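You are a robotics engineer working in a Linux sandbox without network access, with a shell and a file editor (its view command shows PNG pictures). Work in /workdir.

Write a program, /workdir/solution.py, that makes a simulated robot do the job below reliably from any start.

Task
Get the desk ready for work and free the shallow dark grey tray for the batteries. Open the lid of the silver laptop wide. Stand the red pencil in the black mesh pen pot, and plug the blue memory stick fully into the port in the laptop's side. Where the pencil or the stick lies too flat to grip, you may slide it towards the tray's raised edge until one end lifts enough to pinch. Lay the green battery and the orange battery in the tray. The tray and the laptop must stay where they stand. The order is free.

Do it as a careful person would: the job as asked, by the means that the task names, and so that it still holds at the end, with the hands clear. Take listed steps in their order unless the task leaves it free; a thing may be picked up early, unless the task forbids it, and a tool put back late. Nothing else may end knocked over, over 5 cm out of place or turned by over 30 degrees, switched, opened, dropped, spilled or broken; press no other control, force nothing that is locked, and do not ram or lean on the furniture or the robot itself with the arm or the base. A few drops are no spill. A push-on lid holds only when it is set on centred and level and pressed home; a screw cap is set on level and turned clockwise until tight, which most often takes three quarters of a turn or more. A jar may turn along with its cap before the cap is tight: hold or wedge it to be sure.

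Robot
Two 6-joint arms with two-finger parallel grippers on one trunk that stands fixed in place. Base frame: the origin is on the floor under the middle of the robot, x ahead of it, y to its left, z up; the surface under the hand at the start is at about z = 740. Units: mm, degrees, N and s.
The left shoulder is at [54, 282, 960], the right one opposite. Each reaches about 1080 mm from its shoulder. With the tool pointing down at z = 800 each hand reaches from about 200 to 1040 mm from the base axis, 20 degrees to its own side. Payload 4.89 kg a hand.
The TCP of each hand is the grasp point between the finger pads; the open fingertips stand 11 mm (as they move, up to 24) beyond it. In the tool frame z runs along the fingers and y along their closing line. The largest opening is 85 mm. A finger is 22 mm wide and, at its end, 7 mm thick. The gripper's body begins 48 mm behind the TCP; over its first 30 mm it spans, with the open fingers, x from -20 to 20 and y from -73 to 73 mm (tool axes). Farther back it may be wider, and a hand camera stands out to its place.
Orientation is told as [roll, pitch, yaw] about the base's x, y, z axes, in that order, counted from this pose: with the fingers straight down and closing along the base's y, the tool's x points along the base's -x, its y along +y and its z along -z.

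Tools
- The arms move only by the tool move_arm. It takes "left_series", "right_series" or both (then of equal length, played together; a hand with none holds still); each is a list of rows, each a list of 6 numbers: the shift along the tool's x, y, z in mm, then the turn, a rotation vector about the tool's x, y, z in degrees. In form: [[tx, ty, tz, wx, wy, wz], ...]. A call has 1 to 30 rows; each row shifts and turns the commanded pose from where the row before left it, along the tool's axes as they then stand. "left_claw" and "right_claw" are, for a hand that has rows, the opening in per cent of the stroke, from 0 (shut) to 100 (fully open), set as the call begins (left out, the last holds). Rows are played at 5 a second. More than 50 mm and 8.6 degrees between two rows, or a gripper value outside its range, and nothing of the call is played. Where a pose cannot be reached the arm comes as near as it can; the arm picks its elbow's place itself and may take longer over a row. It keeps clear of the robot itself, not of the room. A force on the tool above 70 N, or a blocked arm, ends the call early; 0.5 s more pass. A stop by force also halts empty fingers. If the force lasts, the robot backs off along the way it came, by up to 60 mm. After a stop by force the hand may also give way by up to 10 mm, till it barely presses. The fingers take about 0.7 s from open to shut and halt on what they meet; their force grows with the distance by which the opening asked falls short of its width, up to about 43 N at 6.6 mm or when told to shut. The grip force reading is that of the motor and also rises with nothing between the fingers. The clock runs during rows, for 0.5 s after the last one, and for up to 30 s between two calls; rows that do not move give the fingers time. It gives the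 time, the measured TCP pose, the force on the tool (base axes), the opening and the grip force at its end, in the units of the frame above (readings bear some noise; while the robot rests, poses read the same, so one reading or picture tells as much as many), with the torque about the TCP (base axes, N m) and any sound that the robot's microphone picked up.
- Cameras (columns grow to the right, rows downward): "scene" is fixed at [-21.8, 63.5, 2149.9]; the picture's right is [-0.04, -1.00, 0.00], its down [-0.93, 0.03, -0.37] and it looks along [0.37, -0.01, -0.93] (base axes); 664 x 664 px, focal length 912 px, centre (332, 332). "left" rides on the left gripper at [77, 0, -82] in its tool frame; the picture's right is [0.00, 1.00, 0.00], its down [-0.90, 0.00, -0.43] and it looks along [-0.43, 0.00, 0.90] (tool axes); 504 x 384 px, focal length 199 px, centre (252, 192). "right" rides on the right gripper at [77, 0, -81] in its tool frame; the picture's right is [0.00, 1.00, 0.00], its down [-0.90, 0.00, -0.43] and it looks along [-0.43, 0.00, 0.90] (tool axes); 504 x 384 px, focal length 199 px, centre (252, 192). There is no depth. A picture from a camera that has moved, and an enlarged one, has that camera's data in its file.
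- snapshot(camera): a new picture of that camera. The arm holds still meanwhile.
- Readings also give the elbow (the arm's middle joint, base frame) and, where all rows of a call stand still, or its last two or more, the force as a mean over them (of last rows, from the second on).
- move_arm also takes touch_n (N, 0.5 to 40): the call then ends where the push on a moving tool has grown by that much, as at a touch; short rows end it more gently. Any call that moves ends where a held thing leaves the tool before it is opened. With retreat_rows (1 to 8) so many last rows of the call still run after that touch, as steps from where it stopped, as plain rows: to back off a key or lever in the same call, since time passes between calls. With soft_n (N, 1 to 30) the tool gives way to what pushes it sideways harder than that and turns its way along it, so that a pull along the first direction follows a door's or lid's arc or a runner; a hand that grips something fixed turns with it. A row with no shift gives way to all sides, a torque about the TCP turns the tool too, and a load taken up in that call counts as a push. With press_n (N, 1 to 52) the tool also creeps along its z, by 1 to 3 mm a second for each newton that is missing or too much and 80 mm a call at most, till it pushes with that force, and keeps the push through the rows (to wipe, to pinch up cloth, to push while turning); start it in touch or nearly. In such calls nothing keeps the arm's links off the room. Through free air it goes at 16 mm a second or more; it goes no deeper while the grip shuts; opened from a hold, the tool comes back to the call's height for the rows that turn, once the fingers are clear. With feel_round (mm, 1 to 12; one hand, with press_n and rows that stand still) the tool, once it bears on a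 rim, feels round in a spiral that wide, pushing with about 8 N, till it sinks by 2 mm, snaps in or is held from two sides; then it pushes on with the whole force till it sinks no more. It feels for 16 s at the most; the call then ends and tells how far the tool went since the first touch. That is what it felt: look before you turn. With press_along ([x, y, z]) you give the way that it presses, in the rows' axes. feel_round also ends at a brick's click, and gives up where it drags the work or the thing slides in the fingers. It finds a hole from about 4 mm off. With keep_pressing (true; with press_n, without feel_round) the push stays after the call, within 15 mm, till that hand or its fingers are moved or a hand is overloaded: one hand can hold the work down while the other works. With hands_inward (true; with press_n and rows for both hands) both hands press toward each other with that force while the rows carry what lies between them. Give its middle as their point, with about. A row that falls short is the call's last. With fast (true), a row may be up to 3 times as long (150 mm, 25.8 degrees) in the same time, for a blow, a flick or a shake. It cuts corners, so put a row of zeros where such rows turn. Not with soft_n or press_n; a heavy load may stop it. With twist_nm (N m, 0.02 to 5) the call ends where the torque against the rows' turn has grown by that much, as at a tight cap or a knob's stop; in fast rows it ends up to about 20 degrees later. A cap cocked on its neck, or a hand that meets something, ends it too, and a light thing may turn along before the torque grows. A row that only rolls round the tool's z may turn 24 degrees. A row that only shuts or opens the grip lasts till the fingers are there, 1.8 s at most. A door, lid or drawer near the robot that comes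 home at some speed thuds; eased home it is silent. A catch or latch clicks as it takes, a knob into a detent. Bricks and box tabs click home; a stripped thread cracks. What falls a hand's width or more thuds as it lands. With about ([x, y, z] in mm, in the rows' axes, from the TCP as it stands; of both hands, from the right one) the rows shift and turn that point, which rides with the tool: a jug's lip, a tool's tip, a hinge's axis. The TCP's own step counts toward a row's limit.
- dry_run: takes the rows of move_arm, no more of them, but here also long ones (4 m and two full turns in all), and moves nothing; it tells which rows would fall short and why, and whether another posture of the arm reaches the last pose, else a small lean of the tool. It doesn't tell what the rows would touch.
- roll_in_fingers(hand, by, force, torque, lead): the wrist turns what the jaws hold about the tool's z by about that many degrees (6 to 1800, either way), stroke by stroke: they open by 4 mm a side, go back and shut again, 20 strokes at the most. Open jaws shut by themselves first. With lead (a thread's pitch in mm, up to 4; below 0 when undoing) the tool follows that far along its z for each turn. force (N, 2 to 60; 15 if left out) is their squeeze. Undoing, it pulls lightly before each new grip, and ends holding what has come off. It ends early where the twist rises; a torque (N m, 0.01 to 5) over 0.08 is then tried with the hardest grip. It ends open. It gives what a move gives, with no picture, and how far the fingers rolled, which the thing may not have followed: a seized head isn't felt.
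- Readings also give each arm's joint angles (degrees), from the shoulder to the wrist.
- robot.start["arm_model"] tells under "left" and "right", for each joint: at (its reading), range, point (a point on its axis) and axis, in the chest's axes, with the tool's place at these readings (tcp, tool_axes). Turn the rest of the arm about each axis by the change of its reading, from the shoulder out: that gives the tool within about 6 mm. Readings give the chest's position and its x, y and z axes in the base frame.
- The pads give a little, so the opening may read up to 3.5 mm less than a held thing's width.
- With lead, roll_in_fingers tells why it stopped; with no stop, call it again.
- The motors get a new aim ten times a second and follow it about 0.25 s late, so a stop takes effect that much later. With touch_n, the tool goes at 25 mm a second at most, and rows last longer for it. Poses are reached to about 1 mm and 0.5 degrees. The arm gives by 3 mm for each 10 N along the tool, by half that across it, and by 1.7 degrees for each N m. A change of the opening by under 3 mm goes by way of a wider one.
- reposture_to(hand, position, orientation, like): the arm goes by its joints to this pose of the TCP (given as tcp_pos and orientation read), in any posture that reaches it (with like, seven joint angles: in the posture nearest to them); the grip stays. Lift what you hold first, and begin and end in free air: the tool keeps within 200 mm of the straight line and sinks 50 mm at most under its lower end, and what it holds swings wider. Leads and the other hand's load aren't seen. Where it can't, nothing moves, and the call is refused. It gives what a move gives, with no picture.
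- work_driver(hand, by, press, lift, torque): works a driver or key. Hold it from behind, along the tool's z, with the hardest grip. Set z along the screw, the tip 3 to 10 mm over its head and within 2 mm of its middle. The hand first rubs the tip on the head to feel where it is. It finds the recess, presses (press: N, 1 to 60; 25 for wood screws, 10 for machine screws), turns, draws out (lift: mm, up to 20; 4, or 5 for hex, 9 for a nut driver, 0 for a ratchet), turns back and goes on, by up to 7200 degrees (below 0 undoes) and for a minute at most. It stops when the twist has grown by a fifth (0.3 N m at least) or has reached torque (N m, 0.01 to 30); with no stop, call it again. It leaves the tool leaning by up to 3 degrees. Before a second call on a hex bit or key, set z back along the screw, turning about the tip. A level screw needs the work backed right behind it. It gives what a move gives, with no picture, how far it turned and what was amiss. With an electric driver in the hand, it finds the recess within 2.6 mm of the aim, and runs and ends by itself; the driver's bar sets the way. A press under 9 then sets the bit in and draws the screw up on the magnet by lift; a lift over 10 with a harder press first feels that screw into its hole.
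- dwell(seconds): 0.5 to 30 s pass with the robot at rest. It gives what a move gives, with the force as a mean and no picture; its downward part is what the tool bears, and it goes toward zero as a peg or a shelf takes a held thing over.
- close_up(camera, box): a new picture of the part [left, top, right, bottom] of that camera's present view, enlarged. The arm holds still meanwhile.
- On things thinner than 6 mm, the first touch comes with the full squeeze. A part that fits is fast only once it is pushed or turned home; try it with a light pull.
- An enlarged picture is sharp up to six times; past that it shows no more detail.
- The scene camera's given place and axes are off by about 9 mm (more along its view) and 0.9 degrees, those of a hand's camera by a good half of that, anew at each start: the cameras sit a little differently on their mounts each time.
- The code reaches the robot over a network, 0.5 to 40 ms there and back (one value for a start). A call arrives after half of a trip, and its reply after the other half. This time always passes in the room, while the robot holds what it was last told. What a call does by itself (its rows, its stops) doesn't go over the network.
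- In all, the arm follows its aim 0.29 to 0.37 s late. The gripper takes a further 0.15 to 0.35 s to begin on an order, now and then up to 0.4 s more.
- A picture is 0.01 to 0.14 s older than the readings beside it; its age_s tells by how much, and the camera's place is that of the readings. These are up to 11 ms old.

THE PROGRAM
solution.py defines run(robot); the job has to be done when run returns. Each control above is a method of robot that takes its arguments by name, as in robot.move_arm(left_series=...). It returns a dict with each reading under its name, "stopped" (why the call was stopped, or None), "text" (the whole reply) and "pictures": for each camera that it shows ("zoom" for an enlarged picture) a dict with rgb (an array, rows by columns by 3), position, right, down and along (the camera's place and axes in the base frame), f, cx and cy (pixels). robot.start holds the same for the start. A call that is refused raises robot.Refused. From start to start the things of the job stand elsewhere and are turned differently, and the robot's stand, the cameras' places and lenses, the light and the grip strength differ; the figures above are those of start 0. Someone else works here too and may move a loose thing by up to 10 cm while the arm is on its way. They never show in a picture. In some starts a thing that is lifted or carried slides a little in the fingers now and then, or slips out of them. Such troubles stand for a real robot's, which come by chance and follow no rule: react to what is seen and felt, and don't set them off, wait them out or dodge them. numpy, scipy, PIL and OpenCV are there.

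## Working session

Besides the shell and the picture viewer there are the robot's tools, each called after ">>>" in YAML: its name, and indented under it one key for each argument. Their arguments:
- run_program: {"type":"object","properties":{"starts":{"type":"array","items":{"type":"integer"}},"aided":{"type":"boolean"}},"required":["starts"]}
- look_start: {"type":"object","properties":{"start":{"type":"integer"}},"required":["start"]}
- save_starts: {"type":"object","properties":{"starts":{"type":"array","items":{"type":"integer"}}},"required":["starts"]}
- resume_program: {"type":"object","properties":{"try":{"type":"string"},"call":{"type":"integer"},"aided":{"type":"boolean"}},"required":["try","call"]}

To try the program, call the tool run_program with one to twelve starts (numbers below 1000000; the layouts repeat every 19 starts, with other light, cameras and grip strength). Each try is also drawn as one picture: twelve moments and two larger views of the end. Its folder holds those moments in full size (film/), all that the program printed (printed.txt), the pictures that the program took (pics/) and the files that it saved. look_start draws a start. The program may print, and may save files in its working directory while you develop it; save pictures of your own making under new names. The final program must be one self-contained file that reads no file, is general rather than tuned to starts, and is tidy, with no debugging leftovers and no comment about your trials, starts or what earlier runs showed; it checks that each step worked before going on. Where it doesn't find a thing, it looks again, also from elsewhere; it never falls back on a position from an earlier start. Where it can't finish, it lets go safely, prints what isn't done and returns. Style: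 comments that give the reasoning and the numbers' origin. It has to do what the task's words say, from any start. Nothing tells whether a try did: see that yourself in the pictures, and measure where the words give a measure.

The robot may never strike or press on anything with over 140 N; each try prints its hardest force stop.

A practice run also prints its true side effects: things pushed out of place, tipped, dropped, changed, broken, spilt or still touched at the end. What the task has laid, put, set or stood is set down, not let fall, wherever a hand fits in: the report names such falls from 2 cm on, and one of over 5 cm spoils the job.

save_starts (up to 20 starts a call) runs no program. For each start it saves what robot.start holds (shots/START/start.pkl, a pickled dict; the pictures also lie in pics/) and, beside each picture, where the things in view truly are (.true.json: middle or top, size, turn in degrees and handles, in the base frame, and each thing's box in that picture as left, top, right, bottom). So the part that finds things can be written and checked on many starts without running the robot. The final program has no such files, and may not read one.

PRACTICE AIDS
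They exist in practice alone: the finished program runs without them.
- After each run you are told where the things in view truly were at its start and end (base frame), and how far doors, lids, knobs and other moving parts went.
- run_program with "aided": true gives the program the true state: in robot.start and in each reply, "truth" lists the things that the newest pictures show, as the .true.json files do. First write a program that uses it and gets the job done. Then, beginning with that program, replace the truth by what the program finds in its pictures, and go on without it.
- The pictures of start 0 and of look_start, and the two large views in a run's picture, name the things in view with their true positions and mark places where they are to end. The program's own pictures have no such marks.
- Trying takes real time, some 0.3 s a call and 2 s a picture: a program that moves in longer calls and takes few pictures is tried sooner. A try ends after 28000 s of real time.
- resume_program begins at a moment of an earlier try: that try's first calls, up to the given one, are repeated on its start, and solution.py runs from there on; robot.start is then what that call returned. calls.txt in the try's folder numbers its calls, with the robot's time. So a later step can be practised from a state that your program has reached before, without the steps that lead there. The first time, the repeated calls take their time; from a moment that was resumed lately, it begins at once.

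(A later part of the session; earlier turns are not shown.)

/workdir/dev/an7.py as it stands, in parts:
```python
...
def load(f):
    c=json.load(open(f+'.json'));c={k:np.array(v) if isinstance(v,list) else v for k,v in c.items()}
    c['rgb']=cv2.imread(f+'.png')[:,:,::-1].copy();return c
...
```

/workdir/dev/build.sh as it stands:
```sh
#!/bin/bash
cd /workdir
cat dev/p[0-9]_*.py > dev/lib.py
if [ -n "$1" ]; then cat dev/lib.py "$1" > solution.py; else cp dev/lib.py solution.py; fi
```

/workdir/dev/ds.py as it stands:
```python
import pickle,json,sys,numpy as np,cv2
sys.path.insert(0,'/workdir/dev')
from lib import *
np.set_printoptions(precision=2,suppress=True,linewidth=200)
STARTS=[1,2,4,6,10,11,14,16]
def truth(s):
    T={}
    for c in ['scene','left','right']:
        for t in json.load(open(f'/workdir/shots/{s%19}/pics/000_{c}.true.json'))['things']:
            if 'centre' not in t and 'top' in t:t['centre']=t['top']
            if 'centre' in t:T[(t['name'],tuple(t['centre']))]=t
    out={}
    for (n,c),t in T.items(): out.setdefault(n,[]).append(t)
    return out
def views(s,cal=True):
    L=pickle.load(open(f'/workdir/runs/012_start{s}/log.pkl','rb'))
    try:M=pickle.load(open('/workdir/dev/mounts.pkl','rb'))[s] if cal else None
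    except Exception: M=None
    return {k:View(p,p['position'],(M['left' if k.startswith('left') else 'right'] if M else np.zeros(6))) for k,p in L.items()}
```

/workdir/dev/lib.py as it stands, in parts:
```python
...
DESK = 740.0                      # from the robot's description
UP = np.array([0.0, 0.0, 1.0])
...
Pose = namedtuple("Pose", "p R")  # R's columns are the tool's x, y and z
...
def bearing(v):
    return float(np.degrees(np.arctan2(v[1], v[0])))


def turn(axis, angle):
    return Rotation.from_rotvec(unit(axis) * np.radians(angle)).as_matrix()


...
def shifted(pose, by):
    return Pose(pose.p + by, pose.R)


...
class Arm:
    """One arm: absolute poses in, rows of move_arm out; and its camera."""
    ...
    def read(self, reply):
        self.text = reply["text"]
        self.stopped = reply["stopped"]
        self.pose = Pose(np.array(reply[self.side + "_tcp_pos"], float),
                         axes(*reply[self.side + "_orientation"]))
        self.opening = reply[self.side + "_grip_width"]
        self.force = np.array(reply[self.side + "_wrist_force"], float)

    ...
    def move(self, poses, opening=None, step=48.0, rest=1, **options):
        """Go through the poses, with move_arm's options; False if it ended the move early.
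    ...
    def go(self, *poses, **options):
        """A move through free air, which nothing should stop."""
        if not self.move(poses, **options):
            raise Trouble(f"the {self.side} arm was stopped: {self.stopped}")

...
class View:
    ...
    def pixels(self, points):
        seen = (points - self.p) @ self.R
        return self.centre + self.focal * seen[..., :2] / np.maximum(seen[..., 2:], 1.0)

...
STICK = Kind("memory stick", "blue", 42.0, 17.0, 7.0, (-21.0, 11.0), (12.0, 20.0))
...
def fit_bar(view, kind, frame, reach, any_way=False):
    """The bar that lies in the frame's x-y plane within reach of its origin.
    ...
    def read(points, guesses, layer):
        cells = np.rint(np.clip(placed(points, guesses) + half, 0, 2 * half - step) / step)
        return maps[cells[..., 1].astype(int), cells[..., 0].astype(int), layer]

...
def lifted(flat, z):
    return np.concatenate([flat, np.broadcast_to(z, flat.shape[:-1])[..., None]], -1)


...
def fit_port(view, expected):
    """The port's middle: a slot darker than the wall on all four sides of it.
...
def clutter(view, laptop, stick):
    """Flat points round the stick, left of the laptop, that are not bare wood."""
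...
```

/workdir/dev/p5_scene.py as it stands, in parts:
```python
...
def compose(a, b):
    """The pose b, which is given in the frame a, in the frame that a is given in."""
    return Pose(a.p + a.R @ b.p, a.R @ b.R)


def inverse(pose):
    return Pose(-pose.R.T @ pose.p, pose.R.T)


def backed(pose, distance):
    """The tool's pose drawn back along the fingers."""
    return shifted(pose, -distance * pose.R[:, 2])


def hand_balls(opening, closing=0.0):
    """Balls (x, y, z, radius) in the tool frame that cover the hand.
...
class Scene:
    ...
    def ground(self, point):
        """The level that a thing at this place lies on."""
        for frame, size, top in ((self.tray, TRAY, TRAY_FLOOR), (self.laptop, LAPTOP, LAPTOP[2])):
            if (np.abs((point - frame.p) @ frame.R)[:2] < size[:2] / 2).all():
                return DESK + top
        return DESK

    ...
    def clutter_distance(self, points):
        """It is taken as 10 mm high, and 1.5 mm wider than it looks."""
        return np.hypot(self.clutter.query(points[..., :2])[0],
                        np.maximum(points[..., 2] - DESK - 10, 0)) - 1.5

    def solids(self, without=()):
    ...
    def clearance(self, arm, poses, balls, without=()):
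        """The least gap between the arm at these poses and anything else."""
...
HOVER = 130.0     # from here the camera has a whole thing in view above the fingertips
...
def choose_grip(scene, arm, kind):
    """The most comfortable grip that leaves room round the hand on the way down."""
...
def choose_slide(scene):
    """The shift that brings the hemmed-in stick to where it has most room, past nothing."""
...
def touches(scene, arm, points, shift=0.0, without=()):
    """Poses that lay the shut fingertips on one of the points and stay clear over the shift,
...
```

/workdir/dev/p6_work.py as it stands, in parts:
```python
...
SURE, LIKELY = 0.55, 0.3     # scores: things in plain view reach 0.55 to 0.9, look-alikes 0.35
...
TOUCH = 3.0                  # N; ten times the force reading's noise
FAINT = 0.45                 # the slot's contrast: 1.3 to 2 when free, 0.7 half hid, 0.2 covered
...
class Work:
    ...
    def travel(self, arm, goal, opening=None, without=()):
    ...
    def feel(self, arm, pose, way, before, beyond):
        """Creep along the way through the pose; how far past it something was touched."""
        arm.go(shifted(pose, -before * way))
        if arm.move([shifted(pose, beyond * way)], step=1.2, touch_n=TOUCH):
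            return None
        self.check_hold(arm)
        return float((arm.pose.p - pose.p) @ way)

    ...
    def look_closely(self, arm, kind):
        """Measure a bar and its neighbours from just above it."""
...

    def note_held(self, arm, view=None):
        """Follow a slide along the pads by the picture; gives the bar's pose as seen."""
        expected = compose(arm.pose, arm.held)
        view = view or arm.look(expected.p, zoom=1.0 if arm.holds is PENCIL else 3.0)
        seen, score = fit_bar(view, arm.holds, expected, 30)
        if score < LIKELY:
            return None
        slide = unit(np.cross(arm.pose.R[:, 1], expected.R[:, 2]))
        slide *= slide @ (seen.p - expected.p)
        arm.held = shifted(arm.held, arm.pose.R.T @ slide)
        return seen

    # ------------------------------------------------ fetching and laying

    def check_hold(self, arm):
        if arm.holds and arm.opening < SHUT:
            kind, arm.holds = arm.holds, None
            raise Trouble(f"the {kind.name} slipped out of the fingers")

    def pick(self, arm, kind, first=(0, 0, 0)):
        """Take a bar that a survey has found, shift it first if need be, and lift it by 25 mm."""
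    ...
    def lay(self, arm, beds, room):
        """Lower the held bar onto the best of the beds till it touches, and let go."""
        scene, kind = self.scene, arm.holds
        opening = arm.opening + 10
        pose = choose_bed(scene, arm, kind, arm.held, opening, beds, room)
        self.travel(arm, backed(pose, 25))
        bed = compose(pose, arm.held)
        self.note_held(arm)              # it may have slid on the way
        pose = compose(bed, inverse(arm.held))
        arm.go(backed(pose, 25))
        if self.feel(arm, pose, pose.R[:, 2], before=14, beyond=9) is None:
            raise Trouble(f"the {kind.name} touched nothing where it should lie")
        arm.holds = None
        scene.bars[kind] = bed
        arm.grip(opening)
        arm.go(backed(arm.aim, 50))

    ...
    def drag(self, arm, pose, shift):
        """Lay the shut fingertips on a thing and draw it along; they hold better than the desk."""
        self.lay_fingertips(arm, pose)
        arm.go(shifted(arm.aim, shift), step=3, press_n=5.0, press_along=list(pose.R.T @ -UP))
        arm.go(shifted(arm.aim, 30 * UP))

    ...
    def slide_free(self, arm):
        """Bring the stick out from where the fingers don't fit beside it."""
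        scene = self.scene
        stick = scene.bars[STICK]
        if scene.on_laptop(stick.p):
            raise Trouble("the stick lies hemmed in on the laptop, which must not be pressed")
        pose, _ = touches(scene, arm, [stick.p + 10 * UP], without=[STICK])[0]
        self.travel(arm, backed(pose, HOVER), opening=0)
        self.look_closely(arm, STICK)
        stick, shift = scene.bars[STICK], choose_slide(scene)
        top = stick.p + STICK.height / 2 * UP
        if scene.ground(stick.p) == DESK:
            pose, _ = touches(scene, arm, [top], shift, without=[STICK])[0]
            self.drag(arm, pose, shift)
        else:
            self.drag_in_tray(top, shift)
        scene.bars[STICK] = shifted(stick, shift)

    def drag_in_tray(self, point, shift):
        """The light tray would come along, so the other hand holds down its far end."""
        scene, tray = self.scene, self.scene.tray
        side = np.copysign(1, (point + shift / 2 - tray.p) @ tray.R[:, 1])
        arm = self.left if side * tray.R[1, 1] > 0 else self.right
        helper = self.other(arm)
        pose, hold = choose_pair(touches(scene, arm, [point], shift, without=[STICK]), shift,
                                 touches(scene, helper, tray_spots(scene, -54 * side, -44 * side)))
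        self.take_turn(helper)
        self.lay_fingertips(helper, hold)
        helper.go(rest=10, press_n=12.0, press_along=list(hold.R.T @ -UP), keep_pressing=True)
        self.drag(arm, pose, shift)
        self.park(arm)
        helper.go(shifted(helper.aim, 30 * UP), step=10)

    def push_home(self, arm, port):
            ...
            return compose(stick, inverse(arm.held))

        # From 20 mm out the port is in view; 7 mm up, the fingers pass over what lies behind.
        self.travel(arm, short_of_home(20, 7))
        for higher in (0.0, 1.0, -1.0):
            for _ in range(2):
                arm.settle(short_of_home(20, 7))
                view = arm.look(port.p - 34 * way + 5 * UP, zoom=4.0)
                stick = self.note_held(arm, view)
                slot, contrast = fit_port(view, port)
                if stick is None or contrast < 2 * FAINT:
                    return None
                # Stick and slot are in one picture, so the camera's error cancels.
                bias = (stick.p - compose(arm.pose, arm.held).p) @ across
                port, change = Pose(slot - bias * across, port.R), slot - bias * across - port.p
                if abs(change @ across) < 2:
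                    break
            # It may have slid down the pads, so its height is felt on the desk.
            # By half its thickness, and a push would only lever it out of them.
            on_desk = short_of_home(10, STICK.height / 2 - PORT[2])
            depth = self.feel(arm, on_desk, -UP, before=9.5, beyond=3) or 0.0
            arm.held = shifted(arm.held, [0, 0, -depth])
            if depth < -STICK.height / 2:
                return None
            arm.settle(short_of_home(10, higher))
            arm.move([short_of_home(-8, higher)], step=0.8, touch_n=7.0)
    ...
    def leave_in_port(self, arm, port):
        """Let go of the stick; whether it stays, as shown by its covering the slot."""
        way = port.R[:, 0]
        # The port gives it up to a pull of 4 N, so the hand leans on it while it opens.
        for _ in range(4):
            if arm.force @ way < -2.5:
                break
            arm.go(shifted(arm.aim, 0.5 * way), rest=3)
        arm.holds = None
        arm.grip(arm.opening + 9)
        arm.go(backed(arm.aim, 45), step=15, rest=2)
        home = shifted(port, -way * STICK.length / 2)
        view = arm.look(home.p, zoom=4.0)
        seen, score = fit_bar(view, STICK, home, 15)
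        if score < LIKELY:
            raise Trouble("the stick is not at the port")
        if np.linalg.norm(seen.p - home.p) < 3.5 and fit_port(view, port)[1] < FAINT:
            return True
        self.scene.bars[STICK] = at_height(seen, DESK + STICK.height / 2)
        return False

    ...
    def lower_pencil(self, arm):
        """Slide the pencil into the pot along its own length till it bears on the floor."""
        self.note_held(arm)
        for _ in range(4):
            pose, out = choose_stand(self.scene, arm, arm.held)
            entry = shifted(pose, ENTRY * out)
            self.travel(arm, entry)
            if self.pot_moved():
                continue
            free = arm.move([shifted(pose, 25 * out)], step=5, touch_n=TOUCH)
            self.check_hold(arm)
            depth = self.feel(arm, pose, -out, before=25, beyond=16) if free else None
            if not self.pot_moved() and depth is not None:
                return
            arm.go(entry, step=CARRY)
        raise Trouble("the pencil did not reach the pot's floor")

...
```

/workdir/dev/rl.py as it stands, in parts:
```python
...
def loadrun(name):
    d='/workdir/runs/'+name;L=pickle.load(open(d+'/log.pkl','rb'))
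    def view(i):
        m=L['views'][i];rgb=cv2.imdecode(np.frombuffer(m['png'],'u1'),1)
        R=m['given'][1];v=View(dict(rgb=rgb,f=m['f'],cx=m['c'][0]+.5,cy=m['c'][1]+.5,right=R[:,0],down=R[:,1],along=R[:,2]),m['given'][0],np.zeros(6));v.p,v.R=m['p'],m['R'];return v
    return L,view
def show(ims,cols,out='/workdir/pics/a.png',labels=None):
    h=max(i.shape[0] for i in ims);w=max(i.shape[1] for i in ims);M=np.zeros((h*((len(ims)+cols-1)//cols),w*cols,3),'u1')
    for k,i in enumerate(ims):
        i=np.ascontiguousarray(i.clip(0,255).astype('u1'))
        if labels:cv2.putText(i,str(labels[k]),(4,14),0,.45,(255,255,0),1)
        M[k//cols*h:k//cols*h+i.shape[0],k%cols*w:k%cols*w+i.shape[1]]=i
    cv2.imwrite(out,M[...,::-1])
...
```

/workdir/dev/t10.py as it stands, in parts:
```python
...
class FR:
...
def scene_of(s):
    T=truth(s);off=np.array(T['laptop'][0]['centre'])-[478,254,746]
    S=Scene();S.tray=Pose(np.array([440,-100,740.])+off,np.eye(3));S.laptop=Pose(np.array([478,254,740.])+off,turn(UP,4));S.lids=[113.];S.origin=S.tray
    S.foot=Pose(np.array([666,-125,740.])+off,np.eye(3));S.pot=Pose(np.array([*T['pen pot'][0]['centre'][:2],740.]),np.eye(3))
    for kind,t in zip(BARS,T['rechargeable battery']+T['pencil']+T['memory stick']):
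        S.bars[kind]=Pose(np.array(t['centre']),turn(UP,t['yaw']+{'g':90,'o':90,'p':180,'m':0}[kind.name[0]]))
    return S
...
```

View /workdir/pics/a.png

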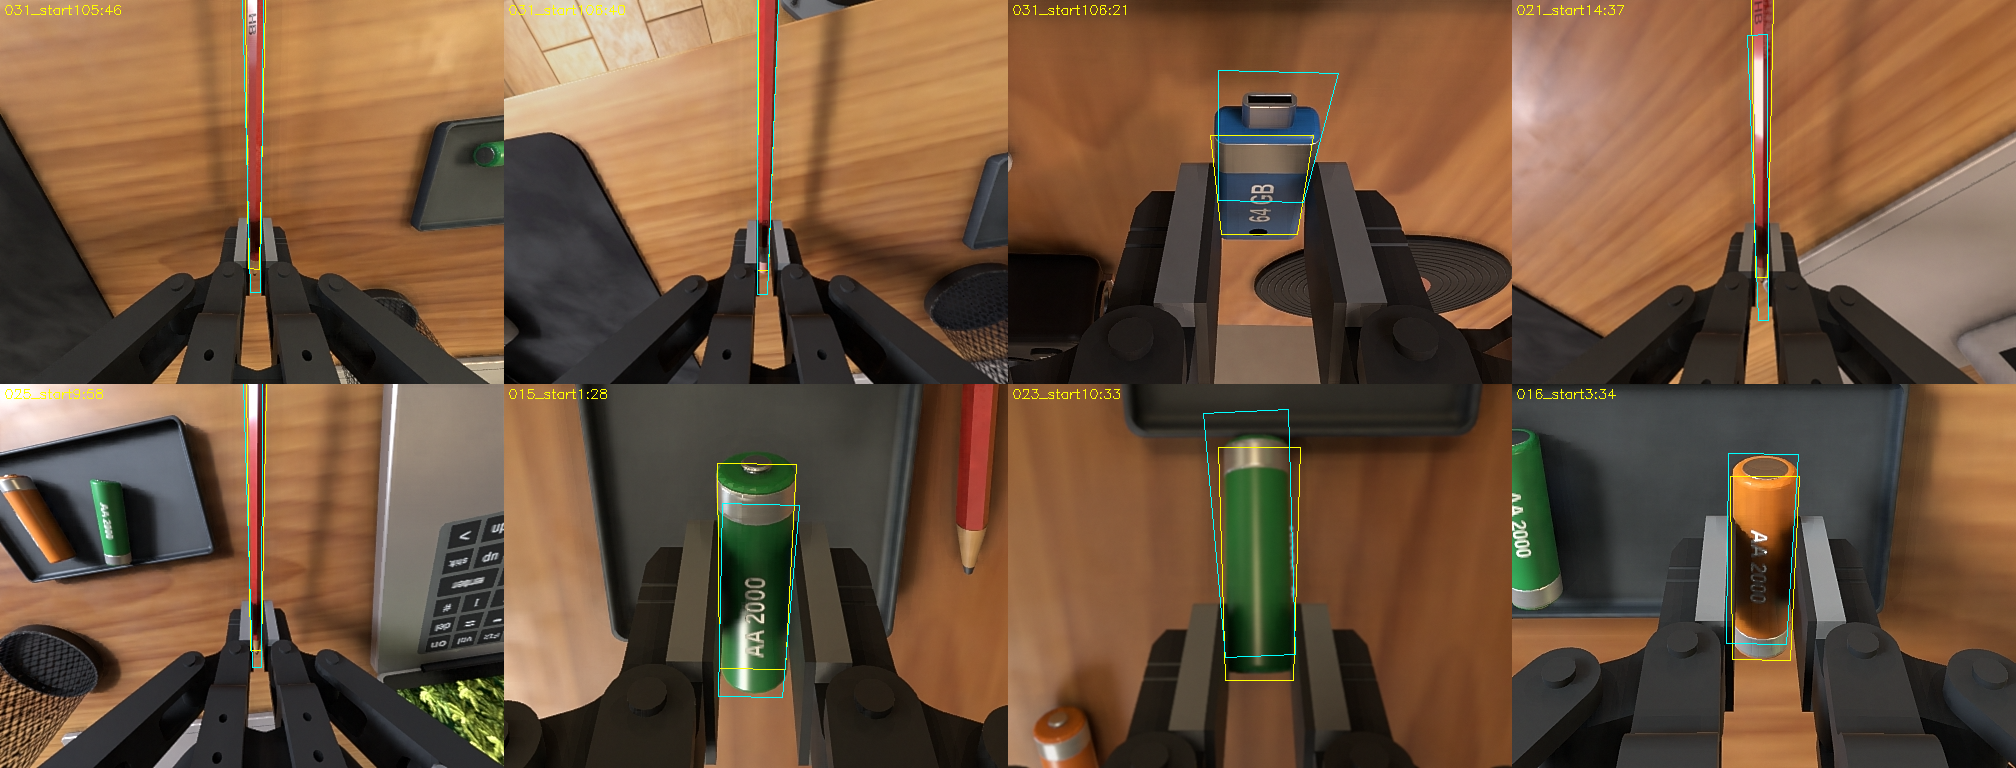

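```bash
cd /workdir/dev; cat > t33.py <<'EOF'
from rl import *
import os,re
res=[]
for d in sorted(glob.glob('/workdir/runs/0[123]*')):
    n=os.path.basename(d)
    if not os.path.exists(d+'/log.pkl') or n[:3] not in('017','021','022','023','025'):continue
    L,view=loadrun(n)
    dep=re.findall(r'depth (\S+)',open(d+'/printed.txt').read())
    es=[e for e in L.get('log',[]) if e['f']=='fit_bar' and e['who'][-2:]==['lower_pencil','note_held']]
    if not es or not dep or dep[-1]=='None':continue
    e=es[-1];exp=e['args'][1];seen=e['res'][0];dl=((seen[0]-exp[0])@exp[1])[0]*(e['res'][1]>=.3)
    m=min(L['moves'],key=lambda m:abs(m['t']-e['t'])+(m['side']!='right')*99)
    low=np.sign((exp[0]-m['p'])@exp[1][:,0])   # +1: the metal end goes down
    res.append((n,round(float(dl*low),1),round(float(dep[-1]),1),round(float(dep[-1])-dl*low,1),int(low)))
print([r for r in res if abs(r[1])>4]);a=np.array([r[2:] for r in res])
print(len(a),'with',a[:,0].min(),a[:,0].max(),a[:,0].std().round(1),'without',a[:,1].min(),a[:,1].max(),a[:,1].mean().round(1),a[:,1].std().round(1))
print(np.sort(a[:,1]))
EOF
python t33.py
```

```text
[('017_start11', -11.5, -13.2, np.float64(-1.8), -1), ('017_start17', -9.8, -14.0, np.float64(-4.2), -1), ('021_start13', -9.5, -7.6, np.float64(1.9), 1), ('022_start28', -8.3, -8.6, np.float64(-0.3), -1), ('025_start5', -4.3, -7.2, np.float64(-2.9), 1), ('025_start7', 4.7, 6.0, np.float64(1.4), 1), ('025_start9', -16.9, -16.6, np.float64(0.3), 1)]
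24 with -16.6 6.0 5.8 without -4.5 3.1 -0.2 2.0
[-4.5 -4.2 -2.9 -1.9 -1.8 -1.2 -1.1 -1.1 -0.7 -0.6 -0.5 -0.5 -0.3 -0.   0.1  0.3  0.3  1.4  1.8  1.9  2.   2.   2.8  3.1]
```

```bash
cd /workdir; python - <<'EOF'
p='/workdir/dev/p6_work.py'; s=open(p).read()
def rep(a,b):
    global s
    assert s.count(a)==1,(s.count(a),a)
    s=s.replace(a,b)
a=s.index('    def note_held(self, arm, view=None):'); b=s.index('    # ------------------------------------------------ fetching and laying')
s=s[:a]+s[b:]
rep('''        bed = compose(pose, arm.held)
        self.note_held(arm)              # it may have slid on the way
        pose = compose(bed, inverse(arm.held))
        arm.go(backed(pose, 25))
''','')
rep("        scene.bars[kind] = bed\n","        scene.bars[kind] = compose(pose, arm.held)\n")
rep('''                stick = self.note_held(arm, view)
                slot, contrast = fit_port(view, port)
                if stick is None or contrast < 2 * FAINT:
                    return None
                # Stick and slot are in one picture, so the camera's error cancels.
                bias = (stick.p - compose(arm.pose, arm.held).p) @ across
                port, change = Pose(slot - bias * across, port.R), slot - bias * across - port.p
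                if abs(change @ across) < 2:
                    break
''','''                expected = compose(arm.pose, arm.held)
                stick, score = fit_bar(view, STICK, expected, 30)
                slot, contrast = fit_port(view, port)
                if score < LIKELY or contrast < 2 * FAINT:
                    return None
                # Along the pads it may have slid. Across them it can't, so what shows
                # there is the camera's error, which holds for the slot as well.
                slid, error, _ = (stick.p - expected.p) @ port.R
                arm.held = shifted(arm.held, slid * way @ arm.pose.R)
                port, before = Pose(slot - error * across, port.R), port
                if abs((port.p - before.p) @ across) < 2:
                    break
''')
rep('''        self.note_held(arm)
        for _ in range(4):
            pose, out''','''        for _ in range(4):
            pose, out''')
rep('''            free = arm.move([shifted(pose, 25 * out)], step=5, touch_n=TOUCH)
            self.check_hold(arm)
            depth = self.feel(arm, pose, -out, before=25, beyond=16) if free else None
''','''            free = arm.move([shifted(pose, 15 * out)], step=5, touch_n=TOUCH)
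            self.check_hold(arm)
            depth = self.feel(arm, pose, -out, before=15, beyond=15) if free else None
''')
rep('''        pose, _ = touches(scene, arm, [stick.p + 10 * UP], without=[STICK])[0]
        self.travel(arm, backed(pose, HOVER), opening=0)
        self.look_closely(arm, STICK)
        stick, shift = scene.bars[STICK], choose_slide(scene)
        top = stick.p + STICK.height / 2 * UP
        if scene.ground(stick.p) == DESK:
            pose, _ = touches(scene, arm, [top], shift, without=[STICK])[0]
            self.drag(arm, pose, shift)
        else:
            self.drag_in_tray(top, shift)
        scene.bars[STICK] = shifted(stick, shift)

    def drag_in_tray(self, point, shift):
        """The light tray would come along, so the other hand holds down its far end."""
        scene, tray = self.scene, self.scene.tray
        side = np.copysign(1, (point + shift / 2 - tray.p) @ tray.R[:, 1])
''','''        pose, _ = touches(scene, arm, [stick.p + 20 * UP], without=[STICK])[0]
        self.travel(arm, backed(pose, HOVER - 16), opening=0)
        self.look_closely(arm, STICK)
        stick, shift = scene.bars[STICK], choose_slide(scene)
        points = [stick.p + stick.R @ [x, 0, STICK.height / 2] for x in (0, -8, 8, -15, 15)]
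        if scene.ground(stick.p) == DESK:
            pose, _ = touches(scene, arm, points, shift, without=[STICK])[0]
            self.drag(arm, pose, shift)
        else:
            self.drag_in_tray(points[:1], shift)
        scene.bars[STICK] = shifted(stick, shift)

    def drag_in_tray(self, points, shift):
        """The light tray would come along, so the other hand holds down its far end."""
        scene, tray = self.scene, self.scene.tray
        side = np.copysign(1, (points[0] + shift / 2 - tray.p) @ tray.R[:, 1])
''')
rep("touches(scene, arm, [point], shift, without=[STICK]), shift,","touches(scene, arm, points, shift, without=[STICK]), shift,")
open(p,'w').write(s)
p='/workdir/dev/p5_scene.py'; s=open(p).read()
rep('''        """It is taken as 10 mm high, and 1.5 mm wider than it looks."""
        return np.hypot(self.clutter.query(points[..., :2])[0],
                        np.maximum(points[..., 2] - DESK - 10, 0)) - 1.5
''','''        """It is taken as 10 mm high, with 4 mm to spare: a mere brush unplugs the lead."""
        return np.hypot(self.clutter.query(points[..., :2])[0],
                        np.maximum(points[..., 2] - DESK - 10, 0)) - 4.0
''')
open(p,'w').write(s)
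EOF
cd dev; ./build.sh; cat > t34.py <<'EOF'
from rl import *
from t10 import FR,scene_of
L,view=loadrun('031_start105')
e=[e for e in L['log'] if e['f']=='clutter'][0];pts=e['res'];stick=Pose(*e['args'][1]);lap=Pose(*e['args'][0])
st=pickle.load(open('/workdir/shots/10/start.pkl','rb'));A=Arm(FR(st),'left');S=scene_of(10);S.laptop=lap;S.clutter=KDTree(pts)
def d(p):
    return f"l{np.degrees(np.arccos(-p.R[2,2].clip(-1,1))):.0f} az{bearing(-p.R[:,2]):.0f} c{bearing(p.R[:,0]):.0f}"
print('stick',stick.p.round(1),bearing(stick.R[:,0]))
for dx,dy,yaw in [(0,0,0),(-10,0,-6),(-10,-6,-6),(-10,10,-6),(-10,15,-6),(-4,0,0),(4,0,0),(7,0,0),(7,8,-10),(0,10,30),(-5,10,-40),(40,10,0),(45,30,60),(-5,5,90)]:
    S.bars[STICK]=b=Pose(stick.p+[dx,dy,0],stick.R@turn(UP,yaw))
    try:
        g=choose_grip(S,A,STICK);h=compose(inverse(g.pose),b);print(dx,dy,yaw,'grip',g.opening,d(g.pose),h.p.round(),round(S.clearance(A,[g.pose],hand_balls(g.opening),[STICK]),1))
    except NoRoom:
        try:
            sh=choose_slide(S);p,c=touches(S,A,[b.p+b.R@[x,0,3.5] for x in (0,-8,8,-15,15)],sh,[STICK])[0];print(dx,dy,yaw,'slide',sh.round(),d(p),round(c,1),((p.p+24*p.R[:,2]-b.p)@b.R).round())
        except Trouble as t:print(dx,dy,yaw,t)
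im=np.ascontiguousarray(view(28).rgb.astype('u1'));v=view(28)
for q in v.pixels(lifted(pts,DESK+3)).astype(int):im[q[1],q[0]]=(255,0,0)
show([cv2.resize(im[80:300,150:400],None,fx=3,fy=3,interpolation=cv2.INTER_NEAREST)],1)
EOF
python t34.py
```

```text
stick [515.4 463.2 743.5] -80.32623906520143
0 0 0 slide [-30.  17.   0.] l0 az-180 c180 0.0 [0. 0. 3.]
-10 0 -6 grip 25.0 l0 az-180 c94 [ 8.  0. 21.] 6.3
-10 -6 -6 grip 25.0 l0 az-180 c94 [-6.  0. 21.] 7.2
-10 10 -6 grip 25.0 l0 az-180 c94 [ 8.  0. 21.] 6.4
-10 15 -6 grip 29.0 l15 az94 c94 [11.  0. 21.] 3.1
-4 0 0 grip 25.0 l0 az-180 c100 [-6.  0. 21.] 1.7
4 0 0 slide [-34.   9.   0.] l0 az-180 c90 0.2 [0. 0. 3.]
7 0 0 slide [-34.   9.   0.] l0 az-180 c90 2.2 [0. 0. 3.]
7 8 -10 slide [-35.   0.   0.] l0 az-180 c90 3.2 [8. 0. 3.]
0 10 30 slide [-34.   9.   0.] l0 az-180 c180 0.9 [0. 0. 3.]
-5 10 -40 grip 25.0 l0 az-180 c-120 [-8.  0. 21.] 4.7
40 10 0 slide [30. 17.  0.] l0 az-180 c90 2.0 [0. 0. 3.]
45 30 60 grip 29.0 l15 az160 c160 [11. -0. 21.] 4.4
-5 5 90 grip 25.0 l15 az10 c-170 [-9.  0. 22.] 0.5
```

View /workdir/pics/a.png

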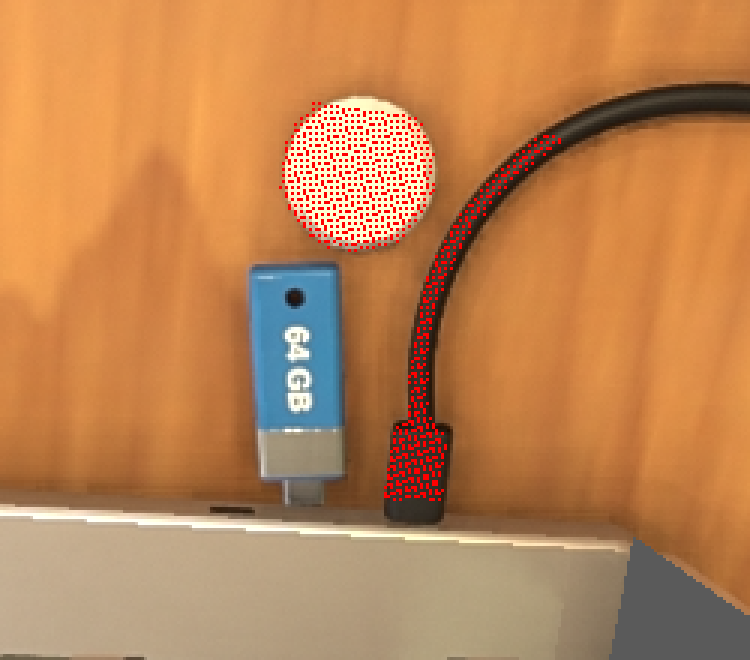

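```bash
cd /workdir; dev/build.sh dev/hook.py; python -c "import solution"
```

```text
(no output)
```

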